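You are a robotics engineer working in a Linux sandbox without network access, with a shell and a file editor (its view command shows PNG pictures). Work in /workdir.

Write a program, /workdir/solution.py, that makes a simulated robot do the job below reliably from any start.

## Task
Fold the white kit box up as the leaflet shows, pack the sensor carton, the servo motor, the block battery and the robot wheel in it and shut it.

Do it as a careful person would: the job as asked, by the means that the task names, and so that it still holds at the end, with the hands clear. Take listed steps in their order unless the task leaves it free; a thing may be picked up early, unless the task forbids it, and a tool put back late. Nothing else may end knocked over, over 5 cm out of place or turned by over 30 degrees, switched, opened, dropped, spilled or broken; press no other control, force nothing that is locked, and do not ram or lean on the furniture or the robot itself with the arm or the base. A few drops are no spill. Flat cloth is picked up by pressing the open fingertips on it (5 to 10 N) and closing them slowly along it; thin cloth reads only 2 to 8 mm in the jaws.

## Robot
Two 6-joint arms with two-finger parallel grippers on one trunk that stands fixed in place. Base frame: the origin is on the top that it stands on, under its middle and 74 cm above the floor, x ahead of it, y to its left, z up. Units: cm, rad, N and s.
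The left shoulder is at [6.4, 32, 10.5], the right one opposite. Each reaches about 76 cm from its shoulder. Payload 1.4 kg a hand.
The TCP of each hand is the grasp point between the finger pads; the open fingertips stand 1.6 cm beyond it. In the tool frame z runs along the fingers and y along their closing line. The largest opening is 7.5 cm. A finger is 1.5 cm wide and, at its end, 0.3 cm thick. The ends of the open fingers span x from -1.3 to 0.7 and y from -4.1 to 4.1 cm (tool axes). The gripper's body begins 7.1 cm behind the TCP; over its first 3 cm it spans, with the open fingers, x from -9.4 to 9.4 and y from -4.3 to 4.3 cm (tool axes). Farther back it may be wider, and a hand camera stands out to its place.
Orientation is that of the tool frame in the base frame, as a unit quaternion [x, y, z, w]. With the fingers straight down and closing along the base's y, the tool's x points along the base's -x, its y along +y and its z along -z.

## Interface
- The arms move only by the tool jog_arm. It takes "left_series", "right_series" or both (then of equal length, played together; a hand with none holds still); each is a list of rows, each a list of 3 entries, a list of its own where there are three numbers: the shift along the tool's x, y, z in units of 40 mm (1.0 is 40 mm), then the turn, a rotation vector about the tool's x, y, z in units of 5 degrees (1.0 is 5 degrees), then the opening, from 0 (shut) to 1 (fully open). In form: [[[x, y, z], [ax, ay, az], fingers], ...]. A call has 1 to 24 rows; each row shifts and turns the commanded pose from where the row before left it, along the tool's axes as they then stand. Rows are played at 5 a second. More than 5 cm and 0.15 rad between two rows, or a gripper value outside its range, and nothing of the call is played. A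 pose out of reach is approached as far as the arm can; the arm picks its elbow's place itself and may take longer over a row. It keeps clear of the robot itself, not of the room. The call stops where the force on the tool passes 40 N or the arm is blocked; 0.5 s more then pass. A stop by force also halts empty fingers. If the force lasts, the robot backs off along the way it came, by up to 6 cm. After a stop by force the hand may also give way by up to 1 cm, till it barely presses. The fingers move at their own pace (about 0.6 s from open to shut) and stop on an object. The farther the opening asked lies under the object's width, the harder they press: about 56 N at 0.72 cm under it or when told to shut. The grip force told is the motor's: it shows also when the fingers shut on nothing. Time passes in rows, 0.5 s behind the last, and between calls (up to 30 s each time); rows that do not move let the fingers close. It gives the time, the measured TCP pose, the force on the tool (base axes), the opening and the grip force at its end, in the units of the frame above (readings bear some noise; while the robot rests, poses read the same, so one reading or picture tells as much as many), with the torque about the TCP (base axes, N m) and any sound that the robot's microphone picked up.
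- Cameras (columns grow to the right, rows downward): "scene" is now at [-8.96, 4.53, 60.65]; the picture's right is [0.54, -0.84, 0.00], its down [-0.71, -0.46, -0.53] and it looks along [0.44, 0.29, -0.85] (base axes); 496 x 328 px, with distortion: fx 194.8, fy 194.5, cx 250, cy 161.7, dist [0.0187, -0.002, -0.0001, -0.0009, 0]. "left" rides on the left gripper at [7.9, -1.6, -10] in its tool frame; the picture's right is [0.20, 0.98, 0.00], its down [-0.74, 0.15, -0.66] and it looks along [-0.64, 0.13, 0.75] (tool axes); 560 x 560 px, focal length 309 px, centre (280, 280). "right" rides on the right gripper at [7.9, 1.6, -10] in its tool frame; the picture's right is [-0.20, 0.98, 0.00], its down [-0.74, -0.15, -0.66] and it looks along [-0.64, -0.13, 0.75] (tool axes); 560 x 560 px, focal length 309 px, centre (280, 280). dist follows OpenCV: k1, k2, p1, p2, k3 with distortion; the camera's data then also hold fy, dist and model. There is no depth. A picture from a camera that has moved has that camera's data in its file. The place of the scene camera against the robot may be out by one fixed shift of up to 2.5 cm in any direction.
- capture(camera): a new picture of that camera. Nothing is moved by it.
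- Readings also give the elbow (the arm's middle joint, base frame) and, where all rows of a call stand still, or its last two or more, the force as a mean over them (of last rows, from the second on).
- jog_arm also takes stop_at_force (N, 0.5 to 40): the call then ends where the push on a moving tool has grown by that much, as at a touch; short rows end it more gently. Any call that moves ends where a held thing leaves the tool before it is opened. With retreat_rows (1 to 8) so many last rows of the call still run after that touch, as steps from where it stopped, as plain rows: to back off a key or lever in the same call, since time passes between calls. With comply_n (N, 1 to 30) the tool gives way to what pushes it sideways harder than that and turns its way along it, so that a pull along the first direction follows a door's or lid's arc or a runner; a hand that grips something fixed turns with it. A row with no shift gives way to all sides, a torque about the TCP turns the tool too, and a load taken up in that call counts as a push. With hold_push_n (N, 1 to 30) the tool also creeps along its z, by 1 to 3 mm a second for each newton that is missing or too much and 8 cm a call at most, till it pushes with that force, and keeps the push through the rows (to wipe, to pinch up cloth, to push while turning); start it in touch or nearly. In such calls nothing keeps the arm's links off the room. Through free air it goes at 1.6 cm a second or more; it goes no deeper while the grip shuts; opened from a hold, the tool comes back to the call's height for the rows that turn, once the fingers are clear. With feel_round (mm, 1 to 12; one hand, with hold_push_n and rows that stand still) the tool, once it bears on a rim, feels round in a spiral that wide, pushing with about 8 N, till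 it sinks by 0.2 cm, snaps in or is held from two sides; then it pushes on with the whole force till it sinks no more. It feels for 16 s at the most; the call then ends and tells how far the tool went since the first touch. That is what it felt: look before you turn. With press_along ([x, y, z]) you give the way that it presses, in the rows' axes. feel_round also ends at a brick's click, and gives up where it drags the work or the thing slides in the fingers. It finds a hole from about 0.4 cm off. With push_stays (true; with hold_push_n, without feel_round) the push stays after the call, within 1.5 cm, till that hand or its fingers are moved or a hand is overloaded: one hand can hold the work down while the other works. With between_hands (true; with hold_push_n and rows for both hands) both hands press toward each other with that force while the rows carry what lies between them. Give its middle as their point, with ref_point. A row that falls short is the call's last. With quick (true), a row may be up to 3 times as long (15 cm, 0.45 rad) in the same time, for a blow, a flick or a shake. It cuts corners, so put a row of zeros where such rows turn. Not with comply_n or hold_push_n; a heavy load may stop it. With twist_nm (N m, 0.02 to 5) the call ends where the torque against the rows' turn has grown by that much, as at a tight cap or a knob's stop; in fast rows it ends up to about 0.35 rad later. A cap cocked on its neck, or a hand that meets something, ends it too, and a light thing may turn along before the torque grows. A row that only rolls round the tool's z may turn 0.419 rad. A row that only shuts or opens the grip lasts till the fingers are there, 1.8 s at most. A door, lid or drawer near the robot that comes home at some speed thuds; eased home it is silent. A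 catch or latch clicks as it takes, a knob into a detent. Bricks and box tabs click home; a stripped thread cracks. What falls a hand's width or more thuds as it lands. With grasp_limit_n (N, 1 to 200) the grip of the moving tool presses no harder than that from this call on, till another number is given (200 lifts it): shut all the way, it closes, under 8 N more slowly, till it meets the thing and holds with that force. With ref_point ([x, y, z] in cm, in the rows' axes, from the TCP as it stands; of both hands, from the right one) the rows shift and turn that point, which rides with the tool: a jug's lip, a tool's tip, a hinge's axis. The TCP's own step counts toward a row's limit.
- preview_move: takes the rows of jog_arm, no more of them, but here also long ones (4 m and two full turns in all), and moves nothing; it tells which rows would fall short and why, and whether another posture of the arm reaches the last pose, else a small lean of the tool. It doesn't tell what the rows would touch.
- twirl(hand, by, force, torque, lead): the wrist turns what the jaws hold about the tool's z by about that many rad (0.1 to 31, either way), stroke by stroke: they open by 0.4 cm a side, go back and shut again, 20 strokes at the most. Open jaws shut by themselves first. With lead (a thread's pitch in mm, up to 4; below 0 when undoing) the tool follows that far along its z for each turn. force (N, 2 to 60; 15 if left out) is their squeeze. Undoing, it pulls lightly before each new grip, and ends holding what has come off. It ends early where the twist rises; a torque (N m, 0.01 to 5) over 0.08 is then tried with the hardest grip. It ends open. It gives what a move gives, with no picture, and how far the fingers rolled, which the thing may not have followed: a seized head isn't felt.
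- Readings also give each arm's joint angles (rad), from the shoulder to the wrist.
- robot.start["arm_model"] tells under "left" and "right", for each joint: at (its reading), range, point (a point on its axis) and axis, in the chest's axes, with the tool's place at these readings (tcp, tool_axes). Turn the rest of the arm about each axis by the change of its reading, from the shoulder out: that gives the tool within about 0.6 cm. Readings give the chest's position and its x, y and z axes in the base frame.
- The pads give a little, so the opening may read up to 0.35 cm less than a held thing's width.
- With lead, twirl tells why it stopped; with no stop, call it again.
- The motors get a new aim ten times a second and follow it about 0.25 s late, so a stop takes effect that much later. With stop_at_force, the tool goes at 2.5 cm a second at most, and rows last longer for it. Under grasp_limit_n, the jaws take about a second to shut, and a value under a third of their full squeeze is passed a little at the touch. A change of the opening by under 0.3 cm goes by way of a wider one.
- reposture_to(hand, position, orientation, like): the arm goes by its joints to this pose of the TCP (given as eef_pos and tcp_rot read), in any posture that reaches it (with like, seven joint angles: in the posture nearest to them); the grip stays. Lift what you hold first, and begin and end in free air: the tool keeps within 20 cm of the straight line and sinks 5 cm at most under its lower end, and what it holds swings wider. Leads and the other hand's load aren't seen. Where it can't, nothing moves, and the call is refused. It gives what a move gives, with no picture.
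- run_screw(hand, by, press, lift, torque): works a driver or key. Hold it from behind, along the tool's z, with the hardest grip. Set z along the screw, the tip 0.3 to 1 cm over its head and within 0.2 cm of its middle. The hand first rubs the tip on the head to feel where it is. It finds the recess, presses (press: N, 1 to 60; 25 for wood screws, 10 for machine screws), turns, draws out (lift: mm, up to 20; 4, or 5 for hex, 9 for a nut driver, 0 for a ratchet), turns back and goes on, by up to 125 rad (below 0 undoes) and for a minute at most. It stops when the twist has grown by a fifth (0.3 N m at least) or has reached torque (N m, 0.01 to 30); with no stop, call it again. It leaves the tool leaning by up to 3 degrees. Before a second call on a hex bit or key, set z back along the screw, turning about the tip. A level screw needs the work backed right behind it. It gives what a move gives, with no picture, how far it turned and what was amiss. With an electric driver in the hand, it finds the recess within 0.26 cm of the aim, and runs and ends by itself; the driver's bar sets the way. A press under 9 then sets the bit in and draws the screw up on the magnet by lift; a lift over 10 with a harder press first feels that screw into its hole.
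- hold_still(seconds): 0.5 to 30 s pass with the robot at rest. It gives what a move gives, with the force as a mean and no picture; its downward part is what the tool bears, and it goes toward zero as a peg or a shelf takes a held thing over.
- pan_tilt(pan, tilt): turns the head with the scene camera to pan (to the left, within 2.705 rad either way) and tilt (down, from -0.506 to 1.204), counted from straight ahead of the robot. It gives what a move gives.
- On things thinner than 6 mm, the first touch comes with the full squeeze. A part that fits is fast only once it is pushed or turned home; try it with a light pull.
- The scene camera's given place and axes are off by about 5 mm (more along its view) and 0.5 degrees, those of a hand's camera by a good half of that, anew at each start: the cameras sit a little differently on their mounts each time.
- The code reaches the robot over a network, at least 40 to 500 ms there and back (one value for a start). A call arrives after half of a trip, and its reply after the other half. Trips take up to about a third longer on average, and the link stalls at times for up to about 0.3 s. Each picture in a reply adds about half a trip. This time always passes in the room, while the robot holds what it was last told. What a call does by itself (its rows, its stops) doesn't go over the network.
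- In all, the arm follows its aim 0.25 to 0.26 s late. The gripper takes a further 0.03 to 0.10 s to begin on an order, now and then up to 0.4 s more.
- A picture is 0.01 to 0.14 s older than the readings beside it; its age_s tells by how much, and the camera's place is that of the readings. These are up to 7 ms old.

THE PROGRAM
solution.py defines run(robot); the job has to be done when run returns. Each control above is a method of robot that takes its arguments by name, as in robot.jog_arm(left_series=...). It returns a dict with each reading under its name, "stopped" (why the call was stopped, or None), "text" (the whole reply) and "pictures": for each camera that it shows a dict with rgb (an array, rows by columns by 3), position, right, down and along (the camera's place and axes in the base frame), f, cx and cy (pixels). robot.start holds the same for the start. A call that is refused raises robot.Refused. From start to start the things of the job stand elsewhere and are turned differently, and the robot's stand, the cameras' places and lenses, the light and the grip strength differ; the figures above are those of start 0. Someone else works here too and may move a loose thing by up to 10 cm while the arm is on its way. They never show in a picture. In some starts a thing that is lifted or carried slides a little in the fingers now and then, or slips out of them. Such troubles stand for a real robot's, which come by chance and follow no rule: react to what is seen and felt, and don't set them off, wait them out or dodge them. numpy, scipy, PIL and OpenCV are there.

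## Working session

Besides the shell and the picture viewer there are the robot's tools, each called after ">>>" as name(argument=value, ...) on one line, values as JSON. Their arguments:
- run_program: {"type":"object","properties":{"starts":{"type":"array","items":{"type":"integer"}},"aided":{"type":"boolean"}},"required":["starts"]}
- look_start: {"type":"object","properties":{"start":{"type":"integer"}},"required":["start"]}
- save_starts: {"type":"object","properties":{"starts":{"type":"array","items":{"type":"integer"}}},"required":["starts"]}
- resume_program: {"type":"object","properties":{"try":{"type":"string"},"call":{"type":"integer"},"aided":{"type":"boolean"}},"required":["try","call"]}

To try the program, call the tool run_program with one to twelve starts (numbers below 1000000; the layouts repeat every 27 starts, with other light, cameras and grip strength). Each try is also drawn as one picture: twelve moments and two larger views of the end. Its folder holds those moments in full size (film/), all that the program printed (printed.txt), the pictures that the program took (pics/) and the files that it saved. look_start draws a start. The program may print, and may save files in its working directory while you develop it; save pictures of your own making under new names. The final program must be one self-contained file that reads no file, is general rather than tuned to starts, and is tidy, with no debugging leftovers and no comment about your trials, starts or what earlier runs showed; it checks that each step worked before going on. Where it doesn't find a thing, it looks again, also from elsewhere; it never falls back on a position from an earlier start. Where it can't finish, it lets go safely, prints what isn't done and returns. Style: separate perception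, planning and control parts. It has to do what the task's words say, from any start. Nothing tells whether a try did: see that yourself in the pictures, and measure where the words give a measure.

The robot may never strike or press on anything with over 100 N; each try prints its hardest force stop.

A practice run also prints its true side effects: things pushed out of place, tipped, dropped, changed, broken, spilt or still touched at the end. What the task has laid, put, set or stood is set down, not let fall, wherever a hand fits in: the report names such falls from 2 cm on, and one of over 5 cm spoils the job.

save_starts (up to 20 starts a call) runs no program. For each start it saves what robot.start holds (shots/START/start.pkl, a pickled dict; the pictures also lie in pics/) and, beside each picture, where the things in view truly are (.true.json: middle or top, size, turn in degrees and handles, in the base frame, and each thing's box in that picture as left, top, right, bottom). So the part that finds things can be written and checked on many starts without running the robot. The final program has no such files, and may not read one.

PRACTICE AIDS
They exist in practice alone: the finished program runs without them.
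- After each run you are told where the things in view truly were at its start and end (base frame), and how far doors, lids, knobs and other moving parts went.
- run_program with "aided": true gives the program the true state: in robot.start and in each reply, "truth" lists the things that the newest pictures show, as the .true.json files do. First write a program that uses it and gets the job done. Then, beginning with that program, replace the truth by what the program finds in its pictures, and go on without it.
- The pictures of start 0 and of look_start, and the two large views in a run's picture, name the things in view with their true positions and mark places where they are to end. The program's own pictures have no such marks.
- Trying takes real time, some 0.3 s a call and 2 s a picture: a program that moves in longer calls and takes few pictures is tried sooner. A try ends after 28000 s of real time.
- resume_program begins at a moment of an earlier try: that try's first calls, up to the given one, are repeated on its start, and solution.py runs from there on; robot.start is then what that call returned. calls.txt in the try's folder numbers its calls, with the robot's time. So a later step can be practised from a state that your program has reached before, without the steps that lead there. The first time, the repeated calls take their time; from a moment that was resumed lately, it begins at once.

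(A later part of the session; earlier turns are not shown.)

```bash
cd /workdir; cat src/c_zplanner.py; cat src/d_control.py
```

```text
class Planner:
    """Chooses the hand and the way to do a fold, and where the other hand holds the box down meanwhile."""

    ENOUGH, LEAST, MOST_LAG = 1.5, 0.3, 12.0

    def __init__(self, estimate, room):
        self.estimate, self.room, self.rng = estimate, room, np.random.default_rng(0)
        self.lenience = 0.0
        self.forgive()

    def forgive(self):
        self.misgivings, self.bad_holds = collections.Counter(), []

    def distrust(self, task, hand, option, amount):
        """Makes a way that has not worked less likely to be chosen again."""
        self.misgivings[type(task), task.name, hand, str(option)] += amount

    def reach(self, hand, tcp, axes, force):
        """For tool poses in the box frame: the joints' true angles, their aims under the load, and their margin."""
        heading = self.estimate.heading
        tcp, axes = self.estimate.origin + tcp @ heading.T, heading @ axes
        (q, margin), read = inverse(hand, tcp, axes), self.estimate.joints_for(hand, tcp, axes)
        points, joint_axes, _, _ = arm_chain(hand, q)
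        torques = np.stack([(np.cross(a, tcp - c) * (force @ heading.T)).sum(-1) for c, a in zip(points, joint_axes)], -1)
        give = torques / 100 / JOINT_STIFFNESS
        slack = np.min([read - JOINT_MIN, JOINT_MAX - read, read + give - JOINT_MIN, JOINT_MAX - read - give], (0, -1))
        lag = np.linalg.norm(forward(hand, q + give)[0] - tcp, axis=-1)
        return np.stack([q, read + give]), np.min([10 * margin + 0.5, 10 * slack, self.MOST_LAG - lag], 0)

    def space(self, hand, q, opening, panels, skip):
        """The room that the arm has at these angles and aims, and the balls that it then fills."""
        centres, radii = arm_balls(hand, q, opening)
        return np.min([self.room.fixed_clearance(centres[0, :, BLADE_BALLS:], radii[BLADE_BALLS:]),
                       body_clearance(hand, centres, radii).min(0),
                       self.room.box_clearance(centres[0, :, skip:], radii[skip:], panels)], 0), centres, radii

    def filled(self, hand, stops):
        """The balls that an arm fills at these stops and at their aims; with no stops, as it is parked."""
        if not stops:
            return PARKED_BALLS[hand]
        *poses, opening = columns(stops)
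        return occupied(*arm_balls(hand, self.reach(hand, *poses)[0], opening))

    def ways(self, task):
        """The ways in which a hand can follow one of a task's paths, best first: worth, hand, option, balls."""
        paths = task.paths
        if not paths:
            return []
        ends, (*poses, opening) = np.cumsum([len(path) for *_, path in paths]), columns([stop for *_, path in paths for stop in path])
        panels, found = raised_panels([task.still]), []
        for hand in task.hands:
            (q, margin), other = self.reach(hand, *poses), self.filled(OTHER[hand], task.partner)
            for (cost, option, _), a, b in zip(paths, np.r_[0, ends], ends):
                if margin[a:b].min() > self.LEAST:
                    gaps, centres, radii = self.space(hand, q[:, a:b], opening[a:b], panels, task.touching)
                    safety = min(margin[a:b].min(), gaps.min() + task.slack, self.ENOUGH)
                    balls = np.vstack(centres[:, ::-2]), radii
                    if safety > self.LEAST and (task.hold_on or mutual_clearance(occupied(centres[:, ::-2], radii), other) > ARMS_APART):
                        found.append((safety - cost - self.misgivings[type(task), task.name, hand, str(option)], hand, option, balls))
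        return sorted(found, key=lambda way: -way[0])

    def holds(self, hand, task):
        """All ways for a hand to hold the box down for a task, best first: worth, places, axes, points and balls."""
        places, axes, points, cost = (np.concatenate(parts) for parts in zip(*map(hold_options, task.hold_on)))
        tcp = places - np.einsum('nij,nj->ni', axes, points)
        q, margin = self.reach(hand, tcp, axes, task.hold_force)
        for by in hovers(places)[:-1]:
            hover, room = self.reach(hand, tcp + by, axes, 0 * Z)
            margin = np.minimum(margin, room)
            if places[0, 2] > 1:
                margin = np.minimum(margin, body_clearance(hand, *arm_balls(hand, hover[0], 0.0)))
        ok = np.flatnonzero((margin > self.LEAST) & (self.room.table_margin(self.estimate.origin + places @ self.estimate.heading.T) > 2.5))
        gaps, centres, radii = self.space(hand, q[:, ok], 0.0, raised_panels(task.states, task.hold_clears), 0)
        safety = np.min([margin[ok], gaps, centres[0, :, TIP_BALLS:BLADE_BALLS, 2].min(1) - 0.7], 0)
        cost = cost + np.maximum(q[0, :, 0] - 1.7, 0) + sum(np.linalg.norm(places - place, axis=1) < 2.5 for arm, place in self.bad_holds if arm == hand)
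        worth = np.minimum(safety, self.ENOUGH) - cost[ok] - 0.03 * np.linalg.norm(places[ok] - task.near, axis=1)
        order = [i for i in np.argsort(-worth) if safety[i] > self.LEAST]
        balls = np.concatenate(centres[:, order, BLADE_BALLS:-1], 1), np.tile(radii[BLADE_BALLS:-1], 2)
        return worth[order], places[ok][order], axes[ok][order], points[ok][order], balls

    def with_holder(self, ways, task):
        """The best of these ways together with a place for the other hand."""
        best, holds = (-np.inf, None), {}
        for worth, hand, option, (centres, radii) in ways:
            if OTHER[hand] not in holds:
                holds[OTHER[hand]] = self.holds(OTHER[hand], task)
            value, places, axes, points, (held, sizes) = holds[OTHER[hand]]
            swept = centres[:, BLADE_BALLS:-1].reshape(-1, 3), np.tile(radii[BLADE_BALLS:-1], len(centres))
            hopeful = np.flatnonzero(worth + value > best[0] + 0.05)
            thick, heavy = swept[1] > 3, sizes > 3
            coarse = mutual_clearance((held[hopeful][:, heavy], sizes[heavy]), (swept[0][thick][::3], swept[1][thick][::3]))
            for chunk in np.array_split(hopeful[coarse > ARMS_APART], max(1, (coarse > ARMS_APART).sum() // 30)):
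                if not len(chunk) or worth + value[chunk[0]] < best[0] + 0.05:
                    break
                gap = mutual_clearance((held[chunk], sizes), swept) - ARMS_APART
                total = np.where(gap > 0, worth + value[chunk] + np.minimum(gap / 1.5 - self.ENOUGH, 0), -np.inf)
                i = chunk[total.argmax()]
                if total.max() > best[0]:
                    best = total.max(), (hand, option, Stop(places[i], axes[i], 0.0, points[i], task.hold_force))
        return best

    def choose(self, task):
        """The worth of the best way to do a task, and that way: hand, option and the other hand's hold."""
        if any(self.room.table_margin(self.estimate.origin + self.estimate.heading @ point) < 1.5 for point in task.backed):
            return -np.inf, None
        cramped = max(0.5 - self.room.card_room(self.estimate.origin + task.sweep @ self.estimate.heading.T)[1].min(initial=9), 0)
        ways = [(worth - 1.5 * cramped, *way) for worth, *way in self.ways(task)]
        if task.sequel:
            sequels = [task.sequel(*way[1:3]) for way in ways]
            worths = {sequel: self.choose(sequel)[0] - self.ENOUGH * bool(sequel.hold_on) for sequel in set(sequels)}
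            ways = sorted(((way[0] + min(worths[sequel] - 0.5, 0) / 2, *way[1:]) for way, sequel in zip(ways, sequels)
                           if np.isfinite(worths[sequel])), key=lambda way: -way[0])
        if task.hold_on:
            return self.with_holder(ways, task)
        return (ways[0][0], (*ways[0][1:3], None)) if ways else (-np.inf, None)

    def grips(self, hand, part, others):
        """The ways in which a hand can take a part up from among others, each with a cost."""
        found, solids, panels = [], [Solid(other.corners()) for other in others], raised_panels([self.estimate.angles])
        for option in itertools.product(range(0, 360, 30 if part.round else 90), (0, -15, 15, -30, 30)):
            grip = part.grip(*option).seen_from(part.place, part.axes)
            q = self.estimate.joints_for(hand, grip.tcp + np.outer((0, 3, Pack.HEIGHT), Z), np.array([grip.axes] * 3))
            centres, radii = arm_balls(hand, q, grip.opening)
            reach = 10 * min(inverse(hand, grip.tcp + Pack.HEIGHT * Z, grip.axes)[1], np.minimum(q - JOINT_MIN, JOINT_MAX - q).min())
            room = min(self.room.fixed_clearance(centres[:, BLADE_BALLS:], radii[BLADE_BALLS:]).min(), body_clearance(hand, centres, radii).min(),
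                       self.room.box_clearance(centres, radii, panels).min(),
                       mutual_clearance((centres, radii), PARKED_BALLS[OTHER[hand]]).min() - ARMS_APART)
            gap = min([(solid.distance(centres) - radii).min() for solid in solids] + [1])
            if min(reach, room) > self.LEAST:
                found.append((abs(option[1]) / 40 + max(1 - reach, 0) + 1.5 * max(0.5 - gap, 0), option))
        return found

    def outlooks(self, hand, focus, distances, other, count=3000):
        """Random free postures in which a hand's camera has this point in view above the fingers."""
        rng = np.random.default_rng(self.rng.integers(1 << 30))
        R = turn(Z, rng.uniform(0, 2 * np.pi, count)) @ turn(Y, rng.uniform(0, 1, count) + np.pi) @ turn(Z, rng.uniform(0, 2 * np.pi, count))
        ray = unit(np.c_[rng.uniform(-0.45, 0.45, count), rng.uniform(-0.55, -0.3, count), np.ones(count)]) @ CAMERA_AXES[hand].T
        p = focus - np.einsum('nij,nj->ni', R, CAMERA_PLACE[hand] + rng.uniform(*distances, (count, 1)) * ray)
        q = self.estimate.joints_for(hand, p, R)
        steep = np.einsum('nj,nj->n', R[:, 2], ray) < -0.65
        ok = np.flatnonzero((inverse(hand, p, R)[1] > 0.05) & (np.minimum(q - JOINT_MIN, JOINT_MAX - q).min(1) > 0.1) & steep)
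        ok = ok[self.room.clearance(hand, q[ok], 4.0, other, raised_panels([self.estimate.angles])) > 2.5]
        return q[ok], p[ok], R[ok]

    def calibration_postures(self, hand, other, count=5):
        """Low postures with the box in view that tell the most about an arm's errors."""
        estimate = self.estimate
        q = self.rng.uniform([-1.4, -0.6, 0.9, -0.3, 0.6, -1.9], [1.5, 1.0, 2.5, 1.45, 2.5, 1.9], (120000, 6))
        p, R = forward(hand, q)
        eyes = p + R @ CAMERA_PLACE[hand]
        x, y, z = np.einsum('nij,ni->jn', R @ CAMERA_AXES[hand], estimate.origin - eyes)
        in_view = (abs(x) < 0.3 * z) & (abs(y + 0.4 * z) < 0.2 * z) & (np.linalg.norm(estimate.origin - eyes, axis=1) < 32)
        ok = np.flatnonzero(in_view & (abs(p[:, 2] - 10) < 4) & (R[:, 2, 2] < -0.6) & (abs(p[:, 0] - 23) < 15))[:400]
        ok = ok[self.room.clearance(hand, q[ok], FULL_OPENING, other, []) > 2.9][:150]
        observations = [estimate.observation(hand, q[i], eyes[i]) for i in ok]
        at_tips = np.vstack([np.zeros(39)] + [estimate.observation(hand, q[i], p[i])[:3] for i in ok])
        P, noise, chosen = estimate.covariance, 2 * np.diag(estimate.PICTURE_SPREAD ** 2), []
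        for _ in range(min(count, len(ok))):
            after = [P - P @ H.T @ np.linalg.solve(H @ P @ H.T + noise, H @ P) for H in observations]
            best = np.argmin(np.tensordot(after, at_tips.T @ at_tips))
            P = after[best]
            chosen.append(q[ok[best]])
        return sorted(chosen, key=lambda q: q[5])

    def overlook(self, hand, place, now, other, elsewhere=False):
        """A posture from which the hand's camera looks steeply down on this place, or None."""
        q, p, R = self.outlooks(hand, place, (23, 30), other)
        steepness = unit(p + R @ CAMERA_PLACE[hand] - place)[:, 2]
        effort = np.linalg.norm(q - now, axis=1)
        return q[(effort / 10 - 3 * steepness + 3 * elsewhere * (effort < 0.8)).argmin()] if len(q) else None

    def viewpoint(self, hand, hinges, now, other, elsewhere=False):
        """A posture, not far from the present one, from which the box and these hinges show well."""
        placed, estimate = fold(self.estimate.angles), self.estimate
        focus = np.mean([PANELS[name].outline.mean(0) @ placed[name][0][:, :2].T + placed[name][1] for name in hinges] or [-3 * X], 0)
        q, p, R = self.outlooks(hand, estimate.origin + estimate.heading @ (0.75 * focus), (22, 30), other)
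        effort = np.linalg.norm((q - now) * [1.5, 1.5, 1.2, 1, 1, 0.5], axis=1)
        costs = {}
        for i in np.argsort(effort + 9 * elsewhere * (effort < 0.7))[:320 if elsewhere else 120:4]:
            view = View.planned(hand, p[i], R[i])
            hide_own_hand(view, p[i], R[i], 0.0)
            hide_robot(view, [other])
            doubt, points = estimate.doubt_after(view, hand, q[i], hinges)
            costs[i] = doubt + 300 / (points + 1) + effort[i] / 4
        return q[min(costs, key=costs.get)] if costs else None

    def worth_at(self, tasks, pose=None):
        """How well each of these tasks goes with the box where it is, or at this pose, up to the first that does not go."""
        estimate = copy.copy(self.estimate)
        estimate.x = np.r_[estimate.x[:36], estimate.x[36:] if pose is None else pose]
        planner, worths = copy.copy(self), []
        planner.estimate, planner.room = estimate, copy.copy(self.room)
        planner.room.estimate = estimate
        if pose is not None:
            planner.forgive()
        for task in tasks:
            worth = planner.choose(task)[0] - self.ENOUGH * bool(task.hold_on)
            if worth < task.least_worth - self.lenience:
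                break
            worths.append(worth)
        return worths


class Moves:
    """The poses on the table to which the box can be slid from where it is, and the ways there."""

    AXES = np.arange(12, 39, 2), np.arange(-34, 35, 2), np.radians(np.arange(0, 360, 10))
    SWEET_SPOT = np.array([26, 0])

    def __init__(self, estimate, room):
        self.room, self.now, self.poses = room, estimate.x[36:].copy(), np.stack(np.meshgrid(*self.AXES, indexing='ij'), -1).reshape(-1, 3)
        placed = fold(estimate.angles)
        rim = np.vstack([np.linspace(panel.outline, np.roll(panel.outline, 1, 0), 4)[1:].reshape(-1, 2) @ placed[name][0][:, :2].T + placed[name][1]
                         for name, panel in PANELS.items()])
        rim = rim[np.unique((rim / [2, 2, 6]).round(), axis=0, return_index=True)[1]]
        things, feet = (gaps.min(-1) for gaps in room.card_room(self.placed(rim)))
        self.footing = room.table_margin(self.placed(PANELS['bottom'].outline @ np.eye(2, 3))).min(-1)
        self.free = (things > 1.5) & (feet > -3) & (self.footing > 1)
        toll = 1 + 15 * np.maximum(2 - things, 0) + np.maximum(1 - feet, 0) + 2 * np.maximum(-1 - self.footing, 0)
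        reach = self.reach(Slide(estimate.angles, np.zeros((1, 3))))
        toll += np.maximum(np.hypot(self.poses[:, 0] - 24, self.poses[:, 1] / 2.2) - 9, 0) / 3 + 8 * np.clip(1 - reach, 0, 2)
        self.free &= reach > 0.8
        index = np.arange(len(self.poses)).reshape([len(axis) for axis in self.AXES])
        links = []
        for step in itertools.product((-1, 0, 1), repeat=3):
            a, b = index.ravel(), np.roll(index, step, (0, 1, 2)).ravel()
            length = self.apart(self.poses[a], self.poses[b])
            links.append(np.c_[length * (toll[a] + toll[b]) / 2, a, b][length < 5])
        cost, a, b = np.vstack(links).T
        self.cost, self.before = dijkstra(coo_matrix((cost, (a.astype(int), b.astype(int)))), return_predecessors=True,
                                          indices=self.apart(self.poses, self.now).argmin())

    @staticmethod
    def apart(a, b):
        return np.hypot(np.linalg.norm((a - b)[..., :2], axis=-1), 24 * np.sin((a - b)[..., 2] / 2))

    def placed(self, points):
        return points @ np.swapaxes(turn(Z, self.poses[:, 2]), 1, 2) + (self.poses * [1, 1, 0])[:, None]

    def reach(self, slide):
        """How well the better hand can grip a wall at each pose."""
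        margins = [np.zeros(len(self.poses))]
        for hand, (_, option) in itertools.product(HANDS, slide.options[::2]):
            grip = slide.legs(*option)[1][0]
            tcp, axes = self.placed(grip.tcp[None])[:, 0], turn(Z, self.poses[:, 2]) @ grip.axes
            nearest_corner = np.linalg.norm((tcp[:, None] + np.array([(-9, 0, -8), (9, 0, -11)]) @ np.swapaxes(axes, 1, 2) - shoulder(hand))[..., :2], axis=2).min(1)
            margins.append(np.minimum(10 * inverse(hand, tcp, axes)[1], nearest_corner - 12))
        return np.max(margins, 0)

    def promising(self, tasks):
        """Well spread poses, those first that bring the work between the arms at the least effort."""
        work = self.placed(np.mean([task.near for task in tasks], 0)[None])[:, 0, :2]
        facing = turn(Z, self.poses[:, 2]) @ np.mean([task.facing for task in tasks], 0)
        cost = np.linalg.norm((work - self.SWEET_SPOT) / [4, 8], axis=1) - 2 * facing[:, 0] + self.cost / 60
        cost -= 2 * tasks[0].crosswise * np.minimum(abs(np.sin(self.poses[:, 2])), 0.85)
        backed = [point for task in tasks for point in task.backed]
        cost[~self.free | (self.room.table_margin(self.placed(np.array([0 * X] + backed))).min(1) < 2.5)] = np.inf
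        while np.isfinite(cost.min()):
            best = cost.argmin()
            yield best
            distance = self.apart(self.poses, self.poses[best])
            cost += np.where(distance < 3, np.inf, 1.5 * np.exp(-(distance / 7) ** 2))

    def way_to(self, goal):
        """The poses on the way to a goal, in the box's present frame."""
        nodes = [goal]
        while self.before[nodes[-1]] >= 0:
            nodes.append(self.before[nodes[-1]])
        way = np.vstack([self.now, self.poses[nodes[-2::-1] or [goal]]]) - self.now
        way[:, 2] = np.unwrap(way[:, 2])
        way[1:-1] = (way[:-2] + way[1:-1] + way[2:]) / 3
        return way[1:] @ turn(Z, self.now[2])


# ======================================================================================================
# Control
# ======================================================================================================

class Blocked(Exception):
    pass


class Arms:
    """Drives both arms to true poses, making up for the give and the friction of their joints."""

    def __init__(self, robot, estimate):
        self.robot, self.estimate, self.reading, self.clicks = robot, estimate, robot.start, 0
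        self.aim, self.carrying = {hand: self.joints(hand) for hand in HANDS}, {}
        self.goal, self.trail = dict(self.aim), {hand: [q] for hand, q in self.aim.items()}
        self.lead = {hand: np.zeros(6) for hand in HANDS}
        self.opening = {hand: min(self.width(hand), FULL_OPENING) for hand in HANDS}

    def read_pose(self, hand):
        return np.array(self.reading[hand + '_eef_pos']), Rotation.from_quat(self.reading[hand + '_tcp_rot']).as_matrix()

    def joints(self, hand):
        return inverse(hand, *self.read_pose(hand))[0]

    def width(self, hand):
        return float(self.reading[hand + '_gripper_width'])

    def pose(self, hand):
        return self.estimate.true_pose(hand, self.joints(hand))

    def push(self, hand, at):
        """The force that the hand exerts at a place, give or take the joints' friction."""
        J = jacobian(hand, self.joints(hand), at)[:3] / 100
        weights = 1 / (JOINT_LAG * JOINT_STIFFNESS)
        torques = (self.aim[hand] - self.joints(hand)) * JOINT_STIFFNESS
        return np.linalg.lstsq(J.T * weights[:, None], torques * weights, rcond=None)[0]

    def lag_and_give(self, hand, stop):
        """How far the hand is short of a stop, and how far the stop's force deflects it."""
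        (p, R), J = self.pose(hand), jacobian(hand, self.joints(hand), stop.place)[:3]
        return stop.place - p - R @ stop.point, J @ (J.T @ stop.force / 100 / JOINT_STIFFNESS)

    def aims_for(self, hand, stops):
        aims = []
        for stop in stops:
            q = within_limits(hand, self.estimate.joints_for(hand, stop.tcp, stop.axes))
            self.lead[hand] = np.clip(self.lead[hand] + 3 * (q - self.goal[hand]), -JOINT_LAG, JOINT_LAG)
            self.goal[hand] = q
            self.trail[hand].append(q)
            load = jacobian(hand, q, stop.place)[:3].T @ stop.force / 100
            aims.append((q + self.lead[hand] + load / JOINT_STIFFNESS, stop.opening))
        return aims

    def follow(self, paths, grip_limit=None):
        """Plays a path of stops, five a second, for one hand or for both together."""
        self.play({hand: self.aims_for(hand, stops) for hand, stops in paths.items()}, grip_limit)

    def travel(self, hand, waypoints, opening):
        """Goes through free air by way of these joint angles."""
        self.lead[hand] = np.clip(3 * (waypoints[-1] - ([self.goal[hand]] + waypoints)[-2]), -JOINT_LAG, JOINT_LAG)
        self.goal[hand], self.trail[hand] = waypoints[-1], [self.goal[hand], *waypoints]
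        self.play({hand: [(q, opening) for q in waypoints[:-1] + [waypoints[-1] + self.lead[hand]]]})

    def retrace(self, hand):
        """Goes back along the way that the arm has come since it was last in free air."""
        trail = self.trail[hand]
        way = trail[np.linalg.norm(np.array(trail) - self.joints(hand), axis=1).argmin()::-1]
        self.travel(hand, way[:-2] + way[-2:][:1], self.opening[hand])

    def settle(self, hand, tolerance=0.12):
        """Works off what the joints' friction has left between the hand and its last stop."""
        for _ in range(3):
            error = self.goal[hand] - self.joints(hand)
            each = jacobian(hand, self.goal[hand], forward(hand, self.goal[hand])[0])[:3] * error
            if np.linalg.norm(each.sum(1)) < tolerance:
                return
            pulling = self.aim[hand] - self.joints(hand)
            lead = np.where(pulling * error > 0, np.clip(pulling, -1.5 * JOINT_LAG, 1.5 * JOINT_LAG), 0)
            lead = np.sign(error) * np.maximum(abs(lead), JOINT_LAG)
            self.lead[hand] = np.where(np.linalg.norm(each, axis=0) > tolerance / 3, lead, self.aim[hand] - self.goal[hand])
            self.play({hand: [(self.goal[hand] + self.lead[hand], self.opening[hand])]})

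    def rows_for(self, hand, aims):
        poses = [forward(hand, q) for q in [self.aim[hand]] + [q for q, _ in aims]]
        return [[((b - a) @ R / 4).tolist(), (to_rotvec(R.T @ S) / np.radians(5)).tolist(), float(np.clip(opening / FULL_OPENING, 0, 1))]
                for (a, R), (b, S), (_, opening) in zip(poses, poses[1:], aims)]

    def play(self, aims, grip_limit=None):
        count = max(map(len, aims.values()))
        last, fine = dict(self.aim), {hand: [] for hand in aims}
        for i in range(count):
            step = {hand: path[min(i, len(path) - 1)] for hand, path in aims.items()}
            step = {hand: (within_limits(hand, q), opening) for hand, (q, opening) in step.items()}
            n = max(rows_needed(hand, last[hand], q) for hand, (q, _) in step.items())
            for hand, (q, opening) in step.items():
                fine[hand] += [(last[hand] + (q - last[hand]) * (k + 1) / n, opening) for k in range(n)]
                last[hand] = q
        for i in range(0, max(map(len, fine.values())), 24):
            part = {hand: path[i:i + 24] for hand, path in fine.items()}
            options = {hand + '_series': self.rows_for(hand, path) for hand, path in part.items()}
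            if grip_limit is not None:
                options['grasp_limit_n'] = grip_limit
            try:
                self.reading = self.robot.jog_arm(**options)
            except self.robot.Refused as refusal:
                self.goal.update({hand: self.joints(hand) for hand in part})
                raise Blocked(str(refusal)) from refusal
            self.clicks += str(self.reading.get('heard')).count('click')
            stopped, short = self.reading['stopped'], re.search(r'out of reach.*?row (\d+).*?short by ([\d.]+) cm and ([\d.]+) rad', self.reading['text'])
            for hand, path in part.items():
                self.aim[hand], self.opening[hand] = self.got_to(hand, path, *map(float, short.groups())) if short else path[-1]
            held = {hand: [(self.aim[hand], self.opening[hand])] for hand in HANDS}
            if stopped:
                self.aim = {hand: self.joints(hand) for hand in HANDS}
            slipped = re.search(r'row (\d+).*left the tool', stopped or '')
            if slipped and not self.carrying:
                return self.play({**held, **{hand: path[i + int(slipped[1]) - 1:] for hand, path in fine.items()}})
            if slipped:
                self.carrying.clear()
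            if stopped or short:
                self.goal.update({hand: self.joints(hand) for hand in (HANDS if stopped else part)})
                raise Blocked(stopped or 'the arm does not reach there')

    def got_to(self, hand, path, row, distance, angle):
        """The aim and the opening that are left when a call ends at a row that falls short by so much."""
        before, (q, opening) = ([self.aim[hand]] + [q for q, _ in path])[int(row) - 1], path[int(row) - 1]
        (a, R), (b, S) = forward(hand, before), forward(hand, q)
        missing = (distance + 15 * angle) / (np.linalg.norm(b - a) + 15 * np.linalg.norm(to_rotvec(R.T @ S)) + 1e-6)
        return q + min(missing, 1) * (before - q), opening

    def wait(self, seconds):
        self.reading = self.robot.hold_still(seconds=seconds)
        self.clicks += str(self.reading.get('heard')).count('click')


def rows_needed(hand, a, b):
    for n in itertools.count(1):
        p, R = forward(hand, np.linspace(a, b, n + 1))
        cosines = (np.einsum('nij,nij->n', R[1:], R[:-1]) - 1) / 2
        if np.linalg.norm(np.diff(p, axis=0), axis=1).max() < 4.5 and cosines.min() > np.cos(0.145):
            return n
```

```bash
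cd /workdir; cat exp/all.py; cat exp/p7.py; cat /tmp/p10.py; ls exp mim tools; ls start0 start0/pics; cat tools/o.sh
```

```text
def main(d):
    import sys, traceback; sys.stdout=open('out.txt','w',1)
    try: d.carry_out()
    except Exception as e: print('STOP',repr(e)[:150],[(f.name,f.lineno) for f in traceback.extract_tb(e.__traceback__)][-5:])
    d.note('end')
import numpy as np
def items(box):
    a=np.radians(box[2]-90); R=np.array([[np.cos(a),-np.sin(a)],[np.sin(a),np.cos(a)]])
    return {n:(*(np.array(box[:2])+R@PARTS[n][1]),box[2]) for n in PARTS}
BOX=(26,0,180)
ANG={'right side':88,'left side':88,'right front ear':90,'left front ear':90,'right back ear':88,'left back ear':88,'front wall':90,'wall top':90,'inner wall':90,'right lid wing':100,'left lid wing':100,'lid flap':42,'back wall':45}
SIM=dict(box=BOX,items=items(BOX),angles=ANG,catch=False,mu_c=.42,mu_f=.45,mu_t=.45)
def main(d):
    d.park_both(); d.CONTACTS=0.8; d.SHOW=('bent','backing','at flap','tuck','pressed','left'); d.VIEW=(90,5,(0,0,8),36)
    d.survey=lambda *a: None
    t=LidShut(d.angles,'lid'); d.shut_lid(t); print('flap max',np.degrees(d.sim.hi[d.sim.hn.index('lid flap')]).round(), {k:round(d.sim.angles()[k]) for k in ('back wall','lid','lid flap')})
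_note=Dev.note
def note(d,tag,hand=None):
    if 0 and tag in('holds','bent'): d.sim.m.dof_frictionloss[:6]=np.array([8,8,0,0,0,.8])*(tag=='holds'); d.sim.m.dof_damping[:6]=np.array([2000,2000,0,0,0,50])*(tag=='holds')
    if tag not in('holds',) and (ARG is None or tag in ARG): _note(d,tag,hand)
Dev.note=note
def main(d):
    d.park_both(); d.survey=lambda *a: None; global ARG; ARG=()
    t=LidShut(d.angles,'lid'); d.shut_lid(t); d.arms.wait(5); print('flap max',np.degrees(d.sim.hi[d.sim.hn.index('lid flap')]).round(), [round(d.sim.angles()[k]) for k in ('back wall','lid','lid flap')],d.choice[1:],((d.sim.true_box()[0]-d.E.origin)@d.E.heading).round(1),d.sim.hits)
exp:
all.py
c1.py
c2.py
e1.py
e2.py
e3.py
e4.py
e5.py
e6.py
f1.py
g1.py
lib.py
m1.py
p1.py
p2.py
p3.py
p4.py
p5.py
p6.py
p7.py
probe.py
probe2.py
q1.py
q2.py
q3.py
r1.py
r2.py
r3.py
roll.py
s1.py
sc.py
scan.py
t.py
t2.py

mim:
go.py
sim.py

tools:
ba.py
brief.py
calls.py
dry.py
ed.py
fits.py
keep.py
lag.py
latch.py
lib.py
logs.py
map.py
mont.py
o.sh
rect.py
relook.py
resume.py
rooms.pkl
rooms.py
scan.py
selfcol.py
showfit.py
src.py
tips.py
start0:
pics

start0/pics:
000_left.json
000_left.png
000_right.json
000_right.png
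000_scene.json
000_scene.png
#!/bin/bash
# o.sh RUN START [from] [to] [grep -v pattern]
grep -vE "^steer|look . True|^touch|^gripped${5:+|$5}" runs/$1_start$2/out.txt | sed -E 's/ +/ /g; s/\. /  /g; s/ +/ /g; s/ t0$//; s/\[ /[/g; s/, 0\.[12]\]/]/; s/ w-?0\.0[0-9]//; s/, approached as far as the arm can//' | cut -c1-150 | awk -v a=${3:-0} -v b=${4:-99999} '{ if (match($0,/ t[0-9]+( |$)/)) { x=substr($0,RSTART+2,RLENGTH-2)+0; if (x>t) t=x } if (t>=a && t<=b) print }'
```

```bash
cd /workdir; cat mim/go.py; head -c 600 runs/047_start11/out.txt; tail -5 runs/047_start11/out.txt | cut -c1-200; cat tools/ed.py
```

```text
# usage: go.py exp/file.py [python kwargs for Sim]
import os; os.environ["OMP_NUM_THREADS"]=os.environ["OPENBLAS_NUM_THREADS"]="1"
import sys,glob,traceback; sys.path[:0]=['/workdir/mim','/workdir/tools']
from sim import Sim; from mont import mont
src=''.join(open(f).read() for f in sorted(glob.glob('/workdir/src/[a-e]_*.py'))+['/workdir/dev/harness.py']+sys.argv[1].split(','))
open('/tmp/mimsrc.py','w').write(src); exec(compile(src,'/tmp/mimsrc.py','exec'))
for kw in sys.argv[2:] or ['']:
    kw=eval('dict(%s)'%kw); ARG=kw.pop('arg',None); sim=Sim(**{**globals().get('SIM',{}),**kw}); d=Dev(Rec(sim),sim); print('---',kw,ARG)
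    try: main(d)
    except Exception: traceback.print_exc(limit=-2)
if d.ims: mont(d.ims,'/workdir/view/a.png',4,labels=['']*99)
def sub(path, old, new, count=1):
    s = open(path).read(); assert old in s, (path, old[:60]); open(path, 'w').write(s.replace(old, new, count))
def cut(path, start, end, new):
    s = open(path).read(); a = s.index(start); b = s.index(end, a) if end else len(s); open(path, 'w').write(s[:a] + new + s[b:])head: cannot open 'runs/047_start11/out.txt' for reading: No such file or directory
tail: cannot open 'runs/047_start11/out.txt' for reading: No such file or directory
```

```bash
cd /workdir; time python3 mim/go.py exp/p7.py "seed=7,err=.004,box=(30,7,150),items=items((30,7,150))" | cut -c1-330
```

```text
--- {'seed': 7, 'err': 0.004, 'box': (30, 7, 150), 'items': {'sensor carton': (np.float64(33.7712812921102), np.float64(7.132050807568877), 150), 'servo motor': (np.float64(31.371281292110204), np.float64(2.975128869403571), 150), 'block battery': (np.float64(28.378718707889796), np.float64(10.59185842870421), 150), 'robot wheel
ready   t12 [2.2 r 180 0.0 30 0] hold [6.36 6.8 ] lean 37 FW=90 WT=90 IW=90 BW=45 FL=42 S+=89 fe+=90 be+=88 W+=100 S-=89 fe-=90 be-=88 W-=100 | wall top/l f1 0 23
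bent    t25 [-1.1 -0.   7.8] F[ 3.  0. -7.] w-0.12 BW=90 LID=60 be+=90 be-=90 | wall top/l f1 0 23, lid/r f-1 0 3
backing t34 [-4.2 -0.   6.2] F[  6.   2. -12.] w6.29 LID=57 | back wall/r back ear 2, back wall/l back ear 2, lid/r f1 0 2, lid/r f-1 0 9
at flap t38 [ 8.9 -0.   5.8] F[-1. -0. -1.] w-0.12  | back wall/r back ear 2, back wall/l back ear 2, lid/r f1 0 3, lid/r f-1 0 9, lid flap/l f-1 2 1
tuck    t42 [-4.3 -0.   6.6] F[13.  0. -9.] w6.29 LID=50 FL=108 | back wall/r back ear 1, back wall/l back ear 1, lid/r f1 0 9, lid/r f-1 0 8, lid flap/l f-1 1 6, lid flap/l f-1 3 2, lid flap/l f-1 4 2
tuck    t42 [ 5.2 -0.   5.8] F[-8. -0.  0.] w-0.13  | back wall/r back ear 1, back wall/l back ear 1, lid/r f1 0 9, lid/r f-1 0 8, lid flap/l f-1 1 6, lid flap/l f-1 3 2, lid flap/l f-1 4 2
tuck    t45 [-3.9 -0.   6.1] F[ 14.   1. -21.] w6.30 LID=61 FL=105 | back wall/r back ear 2, back wall/l back ear 2, lid/r f1 0 13, lid/r f-1 0 11, lid flap/l f-1 0 5, lid flap/l f-1 1 3, lid flap/l f-1 2 4
tuck    t45 [ 5.8 -0.1  6. ] F[-9. -0.  2.] w-0.13  | back wall/r back ear 2, back wall/l back ear 2, lid/r f1 0 13, lid/r f-1 0 11, lid flap/l f-1 0 5, lid flap/l f-1 1 3, lid flap/l f-1 2 4
tuck    t46 [-3.9 -0.   6.1] F[  7.   1. -15.] w6.29 FL=58 | back wall/r back ear 3, back wall/l back ear 3, lid/r f1 0 3, lid/r f-1 0 12
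tuck    t46 [11.4 -0.   9.6] F[-0.  1.  2.] w-0.12  | back wall/r back ear 3, back wall/l back ear 3, lid/r f1 0 3, lid/r f-1 0 12
pressed t65 [-3.7  0.   5.8] F[  9.   1. -20.] w6.30 LID=67 box [ 0.2  0.  -0. ] [ 0. -0.  0.] | back wall/r back ear 4, back wall/l back ear 4, lid/r f1 0 3, lid/r f-1 0 18
left    t67 [-14.   -0.1   7.3] F[-1.  0.  1.] w7.50 BW=54 LID=41 box [ 0.2  0.  -0. ] [ 0. -0.  0.] | 
flap max 108.0 {'back wall': 54, 'lid': 41, 'lid flap': 58}
real	0m5.713s
user	0m5.668s
sys	0m0.043s
```

View /workdir/view/a.png

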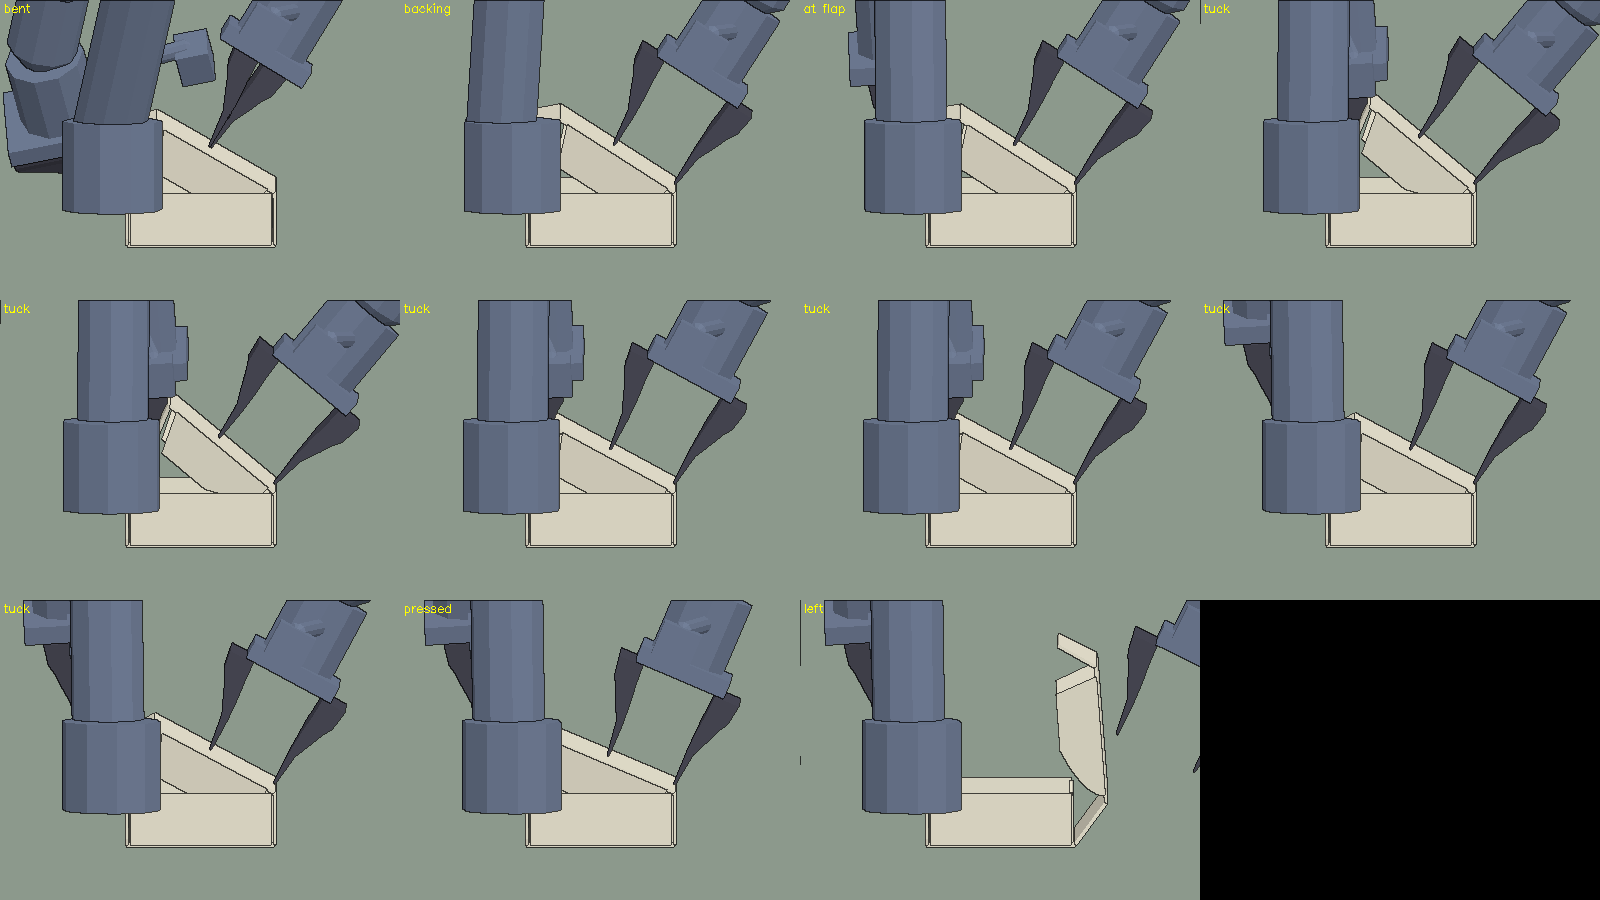

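```bash
cd /workdir; cat > /tmp/e.py <<'E'
import sys; sys.path.insert(0,'tools'); from ed import *
p='src/c_shapes.py'
sub(p,"""        def at(angles, push=-1.0, down=0.0, opening=self.SPAN):
            lean = np.radians(np.interp(92 - angles['lid'], (0, 29), (20, 38)))
""","""        def at(angles, push=-1.0, down=0.0, opening=self.SPAN, most_lean=38):
            lean = np.radians(np.interp(92 - angles['lid'], (0, 29), (20, most_lean)))
""")
sub(p,"""        return [[at(self.still, down=4, opening=FULL_OPENING)], [at(self.still, down=4)] * 2 + [at(self.still, 0, 4.5)],
""","""        spread = [at(self.still, -1, 4, opening, lean) for opening, lean in ((0, 18), (FULL_OPENING, 18), (FULL_OPENING, 38))]
        return [spread, [at(self.still, down=4)] * 2 + [at(self.still, 0, 4.5)],
""")
p='src/e_job.py'
sub(p,"(lower, backing, folding","(spread, backing, folding")
sub(p,"between(arc[-1], lower[0], 0.5) + backing","through(arc[-1:] + spread, 0.5) + backing")
E
python3 /tmp/e.py; sed -n 1,75p src/c_plan.py; cat > /tmp/t13.sh <<'E'
cd /workdir
b(){ echo "seed=$1,err=.004,box=($2),items=items(($2))${3:+,$3}"; }
run(){ python3 mim/go.py exp/p7.py,/tmp/p10.py "$@" 2>&1 | sed -E "s/'items': \{.*\)\}//" | cut -c1-220 | paste - - ; }
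run "$(b 1 26,0,180)" "$(b 2 26,0,180 strong=1.25)" "$(b 3 26,0,180 strong=.8)" "$(b 4 26,0,0)" "$(b 5 30,-5,20)" "$(b 7 30,7,150)" "$(b 12 34,0,60)" > /tmp/a1 &
run "$(b 9 34,5,120)" "$(b 10 22,4,170)" "$(b 11 28,-8,200)" "$(b 13 24,8,-20)" "$(b 14 30,0,190 strong=1.15)" "$(b 15 26,-3,10 strong=.85)" "$(b 6 26,0,180 "angles={**ANG,'back wall':52,'lid':52,'lid flap':55}")" > /tmp/a2; wait; cat /tmp/a1 /tmp/a2
E
time bash /tmp/t13.sh
```

```text
# ======================================================================================================
# Planning
# ======================================================================================================

class Stop:
    """One stop of a hand's path: a point of the tool, its place, the tool's axes and the opening.

    With a force, the arm is aimed so far beyond the place that the point presses with that force.
    """

    def __init__(self, place, axes, opening, point=None, force=(0, 0, 0)):
        self.place, self.axes, self.opening = np.array(place, float), axes, opening
        self.point = fingertip(0, 0) if point is None else point
        self.force = np.array(force, float)

    @property
    def tcp(self):
        return self.place - self.axes @ self.point

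    def but(self, **changes):
        return Stop(**{**vars(self), **changes})

    def shifted(self, by):
        return self.but(place=self.place + by)

    def backed(self, by):
        return self.but(place=self.place - by * self.axes[:, 2], force=np.zeros(3))

    def seen_from(self, origin, heading):
        return self.but(place=origin + heading @ self.place, axes=heading @ self.axes, force=heading @ self.force)


def between(a, b, step=1.0, twist=0.1):
    """Stops along the straight way from a to b, without a."""
    start, w = a.tcp + a.axes @ b.point, to_rotvec(b.axes @ a.axes.T)
    n = int(np.ceil(max(np.linalg.norm(b.place - start) / step, np.linalg.norm(w) / twist,
                        abs(b.opening - a.opening) / 2.5, np.linalg.norm(b.force - a.force) / 5, 1)))
    return [Stop(start + t * (b.place - start), from_rotvec(t * w) @ a.axes, a.opening + t * (b.opening - a.opening),
                 b.point, a.force + t * (b.force - a.force)) for t in np.arange(1, n + 1) / n]


def through(stops, step=1.0, twist=0.1):
    return [stop for a, b in zip(stops, stops[1:]) for stop in between(a, b, step, twist)]


def columns(stops):
    return [np.array([getattr(stop, key) for stop in stops]) for key in ('tcp', 'axes', 'force', 'opening')]


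# Balls that fill a finger (from its inner face), the hand and its camera: x, y, z, radius.
FINGER_BALLS = np.array([(0.1, 0.1, 1.1, 0.5), (0, 0.2, -0.7, 0.6), (-1.8, 0.2, -0.8, 0.6),
                         (-0.2, 0.5, -2.8, 0.9), (-2.4, 0.5, -2.8, 0.9), (-4.6, 0.5, -3.1, 0.9)] +
                        [(x, 1.3, -5.7, 1.5) for x in (-8.1, -5.6, -3.1, -0.6)])
HAND_BALLS = np.array([(x, y, -8.4, 2.0) for x in (-7.5, -4.4, -1.2) for y in (-2.8, 2.8)] +
                      [(-4.4, 0, -11.6, 3.8), (-4.4, 0, -16.6, 3.8), (0.5, 0, -12, 2), (4.2, 0.8, -12, 1.8), (8.3, 1.6, -10.7, 2.4)])
TIP_BALLS, BLADE_BALLS = 6, 12
MAST_RADIUS, FOOT_RADIUS, FOOT_PLATE = 4.5, 7.5, np.array([4, 10.5, 2])


def arm_balls(hand, q, opening):
    """Centres and radii of balls that fill an arm; the fingertips come first."""
    points, axes, p, R = arm_chain(hand, q)
    fingers = np.repeat(FINGER_BALLS, 2, 0)
    balls = np.vstack([fingers, HAND_BALLS * [1, -SIDE[hand], 1, 1]])
    local = np.broadcast_to(balls[:, :3], (*np.shape(opening), len(balls), 3)).copy()
    local[..., :len(fingers), 1] = (fingers[:, 1] + np.asarray(opening)[..., None] / 2) * np.resize([1, -1], len(fingers))
    links = [points[4] + 7.2 * SIDE[hand] * axes[4], (points[3] + points[4]) / 2]
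    links += [points[3] + t * (points[2] - points[3]) for t in np.linspace(0, 1, 6)]
    links += [points[2] + t * (points[1] - points[2]) for t in np.linspace(0.2, 1, 5)]
    centres = np.concatenate([p[..., None, :] + local @ np.swapaxes(R, -1, -2), np.stack(links, -2)], -2)
    return centres, np.r_[balls[:, 3], 3.8, 4.4, 4.4, [3.8] * 4, 6.2, [3.8] * 5]


--- {'seed': 1, 'err': 0.004, 'box': (26, 0, 180), } None	flap max 104.0 [87, 93, 84] ('right', (180, 0.0, 30, 0)) [ 0.9  0.2 -0. ] {('left cam', 'lid flap'): 8.4}
--- {'seed': 2, 'err': 0.004, 'box': (26, 0, 180), , 'strong': 1.25} None	flap max 98.0 [55, 47, 48] ('right', (180, 0.0, 30, 0)) [ 2.7  0.1 -0. ] {}
--- {'seed': 3, 'err': 0.004, 'box': (26, 0, 180), , 'strong': 0.8} None	flap max 105.0 [87, 96, 80] ('right', (180, 0.0, 30, 0)) [ 0.  0. -0.] {}
--- {'seed': 4, 'err': 0.004, 'box': (26, 0, 0), } None	flap max 104.0 [87, 95, 82] ('left', (0, 0.0, 30, 0)) [ 0.1 -0.  -0. ] {}
--- {'seed': 5, 'err': 0.004, 'box': (30, -5, 20), } None	flap max 103.0 [87, 96, 80] ('left', (0, 0.0, 30, 0)) [ 0.1 -0.  -0. ] {}
--- {'seed': 7, 'err': 0.004, 'box': (30, 7, 150), } None	flap max 105.0 [86, 90, 87] ('right', (180, 0.0, 30, 0)) [ 0.3  0.  -0. ] {}
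--- {'seed': 12, 'err': 0.004, 'box': (34, 0, 60), } None	flap max 103.0 [87, 95, 82] ('left', (180, 3.0, 30, 0)) [ 0.  0. -0.] {}
Traceback (most recent call last):	  File "/tmp/mimsrc.py", line 2563, in begin
  File "/tmp/mimsrc.py", line 2344, in confirm	    raise Changed('the box has moved')
Changed: the box has moved	--- {'seed': 9, 'err': 0.004, 'box': (34, 5, 120), } None
--- {'seed': 10, 'err': 0.004, 'box': (22, 4, 170), } None	flap max 103.0 [87, 94, 83] ('right', (180, 0.0, 30, 0)) [ 0.2  0.  -0. ] {}
--- {'seed': 11, 'err': 0.004, 'box': (28, -8, 200), } None	flap max 102.0 [87, 95, 82] ('right', (180, 0.0, 30, 18)) [ 0.1  0.  -0. ] {}
--- {'seed': 13, 'err': 0.004, 'box': (24, 8, -20), } None	flap max 101.0 [87, 96, 80] ('left', (0, 0.0, 30, -18)) [ 0.1 -0.  -0. ] {}
--- {'seed': 14, 'err': 0.004, 'box': (30, 0, 190), , 'strong': 1.15} None	flap max 100.0 [87, 94, 83] ('right', (180, 0.0, 30, 0)) [ 0.1  0.  -0. ] {}
--- {'seed': 15, 'err': 0.004, 'box': (26, -3, 10), , 'strong': 0.85} None	flap max 103.0 [87, 96, 80] ('left', (0, 0.0, 30, 0)) [ 0.1 -0.  -0. ] {}
--- {'seed': 6, 'err': 0.004, 'box': (26, 0, 180), , 'angles': {'right side': 88, 'left side': 88, 'right front ear': 90, 'left front ear': 90, 'right back ear': 88, 'left back ear': 88, 'front wall': 90, 'wall top': 90,	flap max 117.0 [54, 58, 55] ('right', (180, 0.0, 42, 0)) [ 0.8  0.  -0. ] {}
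real	0m31.760s
user	0m58.732s
sys	0m0.162s
```

```bash
cd /workdir; b(){ echo "seed=$1,err=.004,box=($2),items=items(($2))${3:+,$3}"; }; f(){ sed -E "s/'items': \{.*\)\}//; s/back wall\/. back ear [0-9]+, //g" | cut -c1-230; }; python3 mim/go.py exp/p7.py "$(b 2 26,0,180 strong=1.25)" | f;  python3 mim/go.py exp/p7.py  "$(b 6 26,0,180 "angles={**ANG,'back wall':52,'lid':52,'lid flap':55}")" | f
```

```text
--- {'seed': 2, 'err': 0.004, 'box': (26, 0, 180), , 'strong': 1.25} None
ready   t13 [1.2 r 180 0.0 30 0] hold [ 6.36 -6.8 ] lean 29 FW=90 WT=90 IW=90 BW=45 FL=42 S+=89 fe+=90 be+=88 W+=100 S-=89 fe-=90 be-=88 W-=100 | r front ear/front wall 1, l front ear/front wall 1, wall top/l f-1 0 25
bent    t26 [-1.  0.  8.] F[ 2. -0. -8.] w-0.12 BW=90 LID=62 be+=90 be-=90 | r front ear/front wall 1, l front ear/front wall 1, wall top/l f-1 0 26, lid/r f-1 0 4
backing t35 [-4.7 -0.   5. ] F[ 3.  1. -7.] w6.30 LID=70 box [ 0.2  0.  -0. ] [-0. -0. -0.] | lid/r f1 0 6
at flap t39 [8.7 0.1 5.8] F[-0. -0.  0.] w-0.12  | lid/r f1 0 5
tuck    t43 [-4.4 -0.1  5.9] F[11. -0. -7.] w6.32 BW=87 LID=64 FL=91 | back wall/r f-1 0 5, lid/r f1 0 11, lid flap/l f-1 0 10
tuck    t43 [6.  0.1 5.5] F[-9.  0.  2.] w-0.13  | back wall/r f-1 0 5, lid/r f1 0 11, lid flap/l f-1 0 10
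tuck    t46 [-3.9 -0.1  5.3] F[ 12.   0. -20.] w6.27 BW=90 LID=72 FL=98 | inner wall/lid flap 7, lid/r f1 0 21, lid flap/l f-1 0 10
tuck    t46 [5.8 0.1 5.7] F[-9.  0.  3.] w-0.13  | inner wall/lid flap 7, lid/r f1 0 21, lid flap/l f-1 0 10
tuck    t48 [-3.9 -0.1  5.3] F[  5.   0. -13.] w6.30 BW=88 LID=74 FL=92 box [ 0.2  0.  -0. ] [-0.  0.  0.] | wall top/lid flap 6, inner wall/lid flap 3, lid/r f1 0 12
tuck    t48 [11.3 -0.1  9.7] F[0. 1. 2.] w-0.12  box [ 0.2  0.  -0. ] [-0.  0.  0.] | wall top/lid flap 6, inner wall/lid flap 3, lid/r f1 0 12
pressed t66 [-3.2 -0.1  5.5] F[  7.  -0. -20.] w6.30 BW=86 LID=77 FL=89 box [ 1.  -0.1 -0. ] [-0. -0.  0.] | wall top/lid flap 5, inner wall/lid flap 7, lid/r f1 0 19
left    t68 [-14.1  -0.1   7.3] F[-0.  1.  1.] w7.50  box [ 1.2 -0.1 -0. ] [ 0.  0. -0.] | r back ear/r lid wing 2, l back ear/l lid wing 2, wall top/lid flap 5
flap max 98.0 {'back wall': 85, 'lid': 78, 'lid flap': 88}
--- {'seed': 6, 'err': 0.004, 'box': (26, 0, 180), , 'angles': {'right side': 88, 'left side': 88, 'right front ear': 90, 'left front ear': 90, 'right back ear': 88, 'left back ear': 88, 'front wall': 90, 'wall top': 90, 'inner wa
ready   t12 [1.5 r 180 0.0 42 0] hold [ 6.36 -6.8 ] lean 29 FW=90 WT=90 IW=90 BW=52 LID=52 FL=55 S+=89 fe+=90 be+=88 W+=100 S-=89 fe-=90 be-=88 W-=100 | wall top/l f1 0 23
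bent    t22 [-1.4 -0.   7.8] F[ 4.  0. -8.] w-0.12 BW=79 LID=78 S+=91 be+=111 W+=155 S-=91 be-=111 W-=155 | r side/wall top 2, r back ear/r lid wing 7, l side/wall top 2, l back ear/l lid wing 7, wall top/l f1 0 23, lid/r f-1 0 5
backing t31 [-4.6 -0.1  5.4] F[ 4.  1. -8.] w6.32 LID=81 be+=108 W+=158 be-=107 W-=158 box [ 0.2 -0.  -0. ] [-0. -0.  0.] | r side/wall top 3, r back ear/r lid wing 8, l side/wall top 3, l back ear/l lid wing 8, back wall/r f-1 0 
at flap t35 [8.1 0.1 5.9] F[ 0. -0. -0.] w-0.12  | r side/wall top 2, r back ear/r lid wing 7, l side/wall top 2, l back ear/l lid wing 7, lid/r f1 0 5
tuck    t39 [-4.3 -0.2  5.8] F[ 9. -0. -5.] w6.35 LID=74 FL=107 be+=105 W+=150 be-=105 W-=150 box [ 0.8  0.  -0. ] [0. 0. 1.] | r back ear/r lid wing 5, l back ear/l lid wing 5, back wall/r f-1 0 6, lid/r f1 0 10, lid flap/l f-1 0
tuck    t39 [5.2 0.1 6. ] F[-8. -0. -0.] w-0.13  box [ 0.8  0.  -0. ] [0. 0. 1.] | r back ear/r lid wing 5, l back ear/l lid wing 5, back wall/r f-1 0 6, lid/r f1 0 10, lid flap/l f-1 0 6, lid flap/l f-1 1 4
tuck    t42 [-3.7 -0.2  4.9] F[ 10.   0. -17.] w6.31 BW=81 LID=88 FL=96 be+=103 W+=167 be-=102 W-=167 box [ 0.8  0.  -0. ] [0. 0. 1.] | r side/wall top 4, r back ear/r lid wing 8, l side/wall top 4, l back ear/l lid wing 8, back w
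tuck    t42 [6.  0.2 5.8] F[-9. -0.  2.] w-0.13  box [ 0.8  0.  -0. ] [0. 0. 1.] | r side/wall top 4, r back ear/r lid wing 8, l side/wall top 4, l back ear/l lid wing 8, back wall/r f-1 0 2, lid/r f1 0 15, lid flap/l f-1 0 9
tuck    t44 [-3.7 -0.2  4.8] F[ 2.  0. -9.] w6.31 FL=84 box [ 0.8  0.  -0. ] [-0.  0.  1.] | r side/wall top 3, r back ear/r lid wing 8, l side/wall top 3, l back ear/l lid wing 8, inner wall/lid flap 3, lid/r f1 0 7
tuck    t44 [10.7 -0.1  9.8] F[0. 1. 2.] w-0.12  box [ 0.8  0.  -0. ] [-0.  0.  1.] | r side/wall top 3, r back ear/r lid wing 8, l side/wall top 3, l back ear/l lid wing 8, inner wall/lid flap 3, lid/r f1 0 7
pressed t62 [-3.4 -0.2  4.5] F[  4.   0. -15.] w6.35 LID=93 FL=82 be+=101 W+=172 be-=100 W-=172 box [ 0.8  0.  -0. ] [-0.  0.  1.] | r side/wall top 3, r back ear/r lid wing 7, l side/wall top 3, l back ear/l lid wing 7, inner wal
left    t64 [-14.1  -0.1   7.3] F[-0.  0.  1.] w7.50 BW=54 LID=58 FL=55 S+=89 be+=92 W+=104 S-=89 be-=92 W-=105 box [ 0.8  0.  -0. ] [-0.  0.  1.] | 
flap max 117.0 {'back wall': 54, 'lid': 58, 'lid flap': 55}
```

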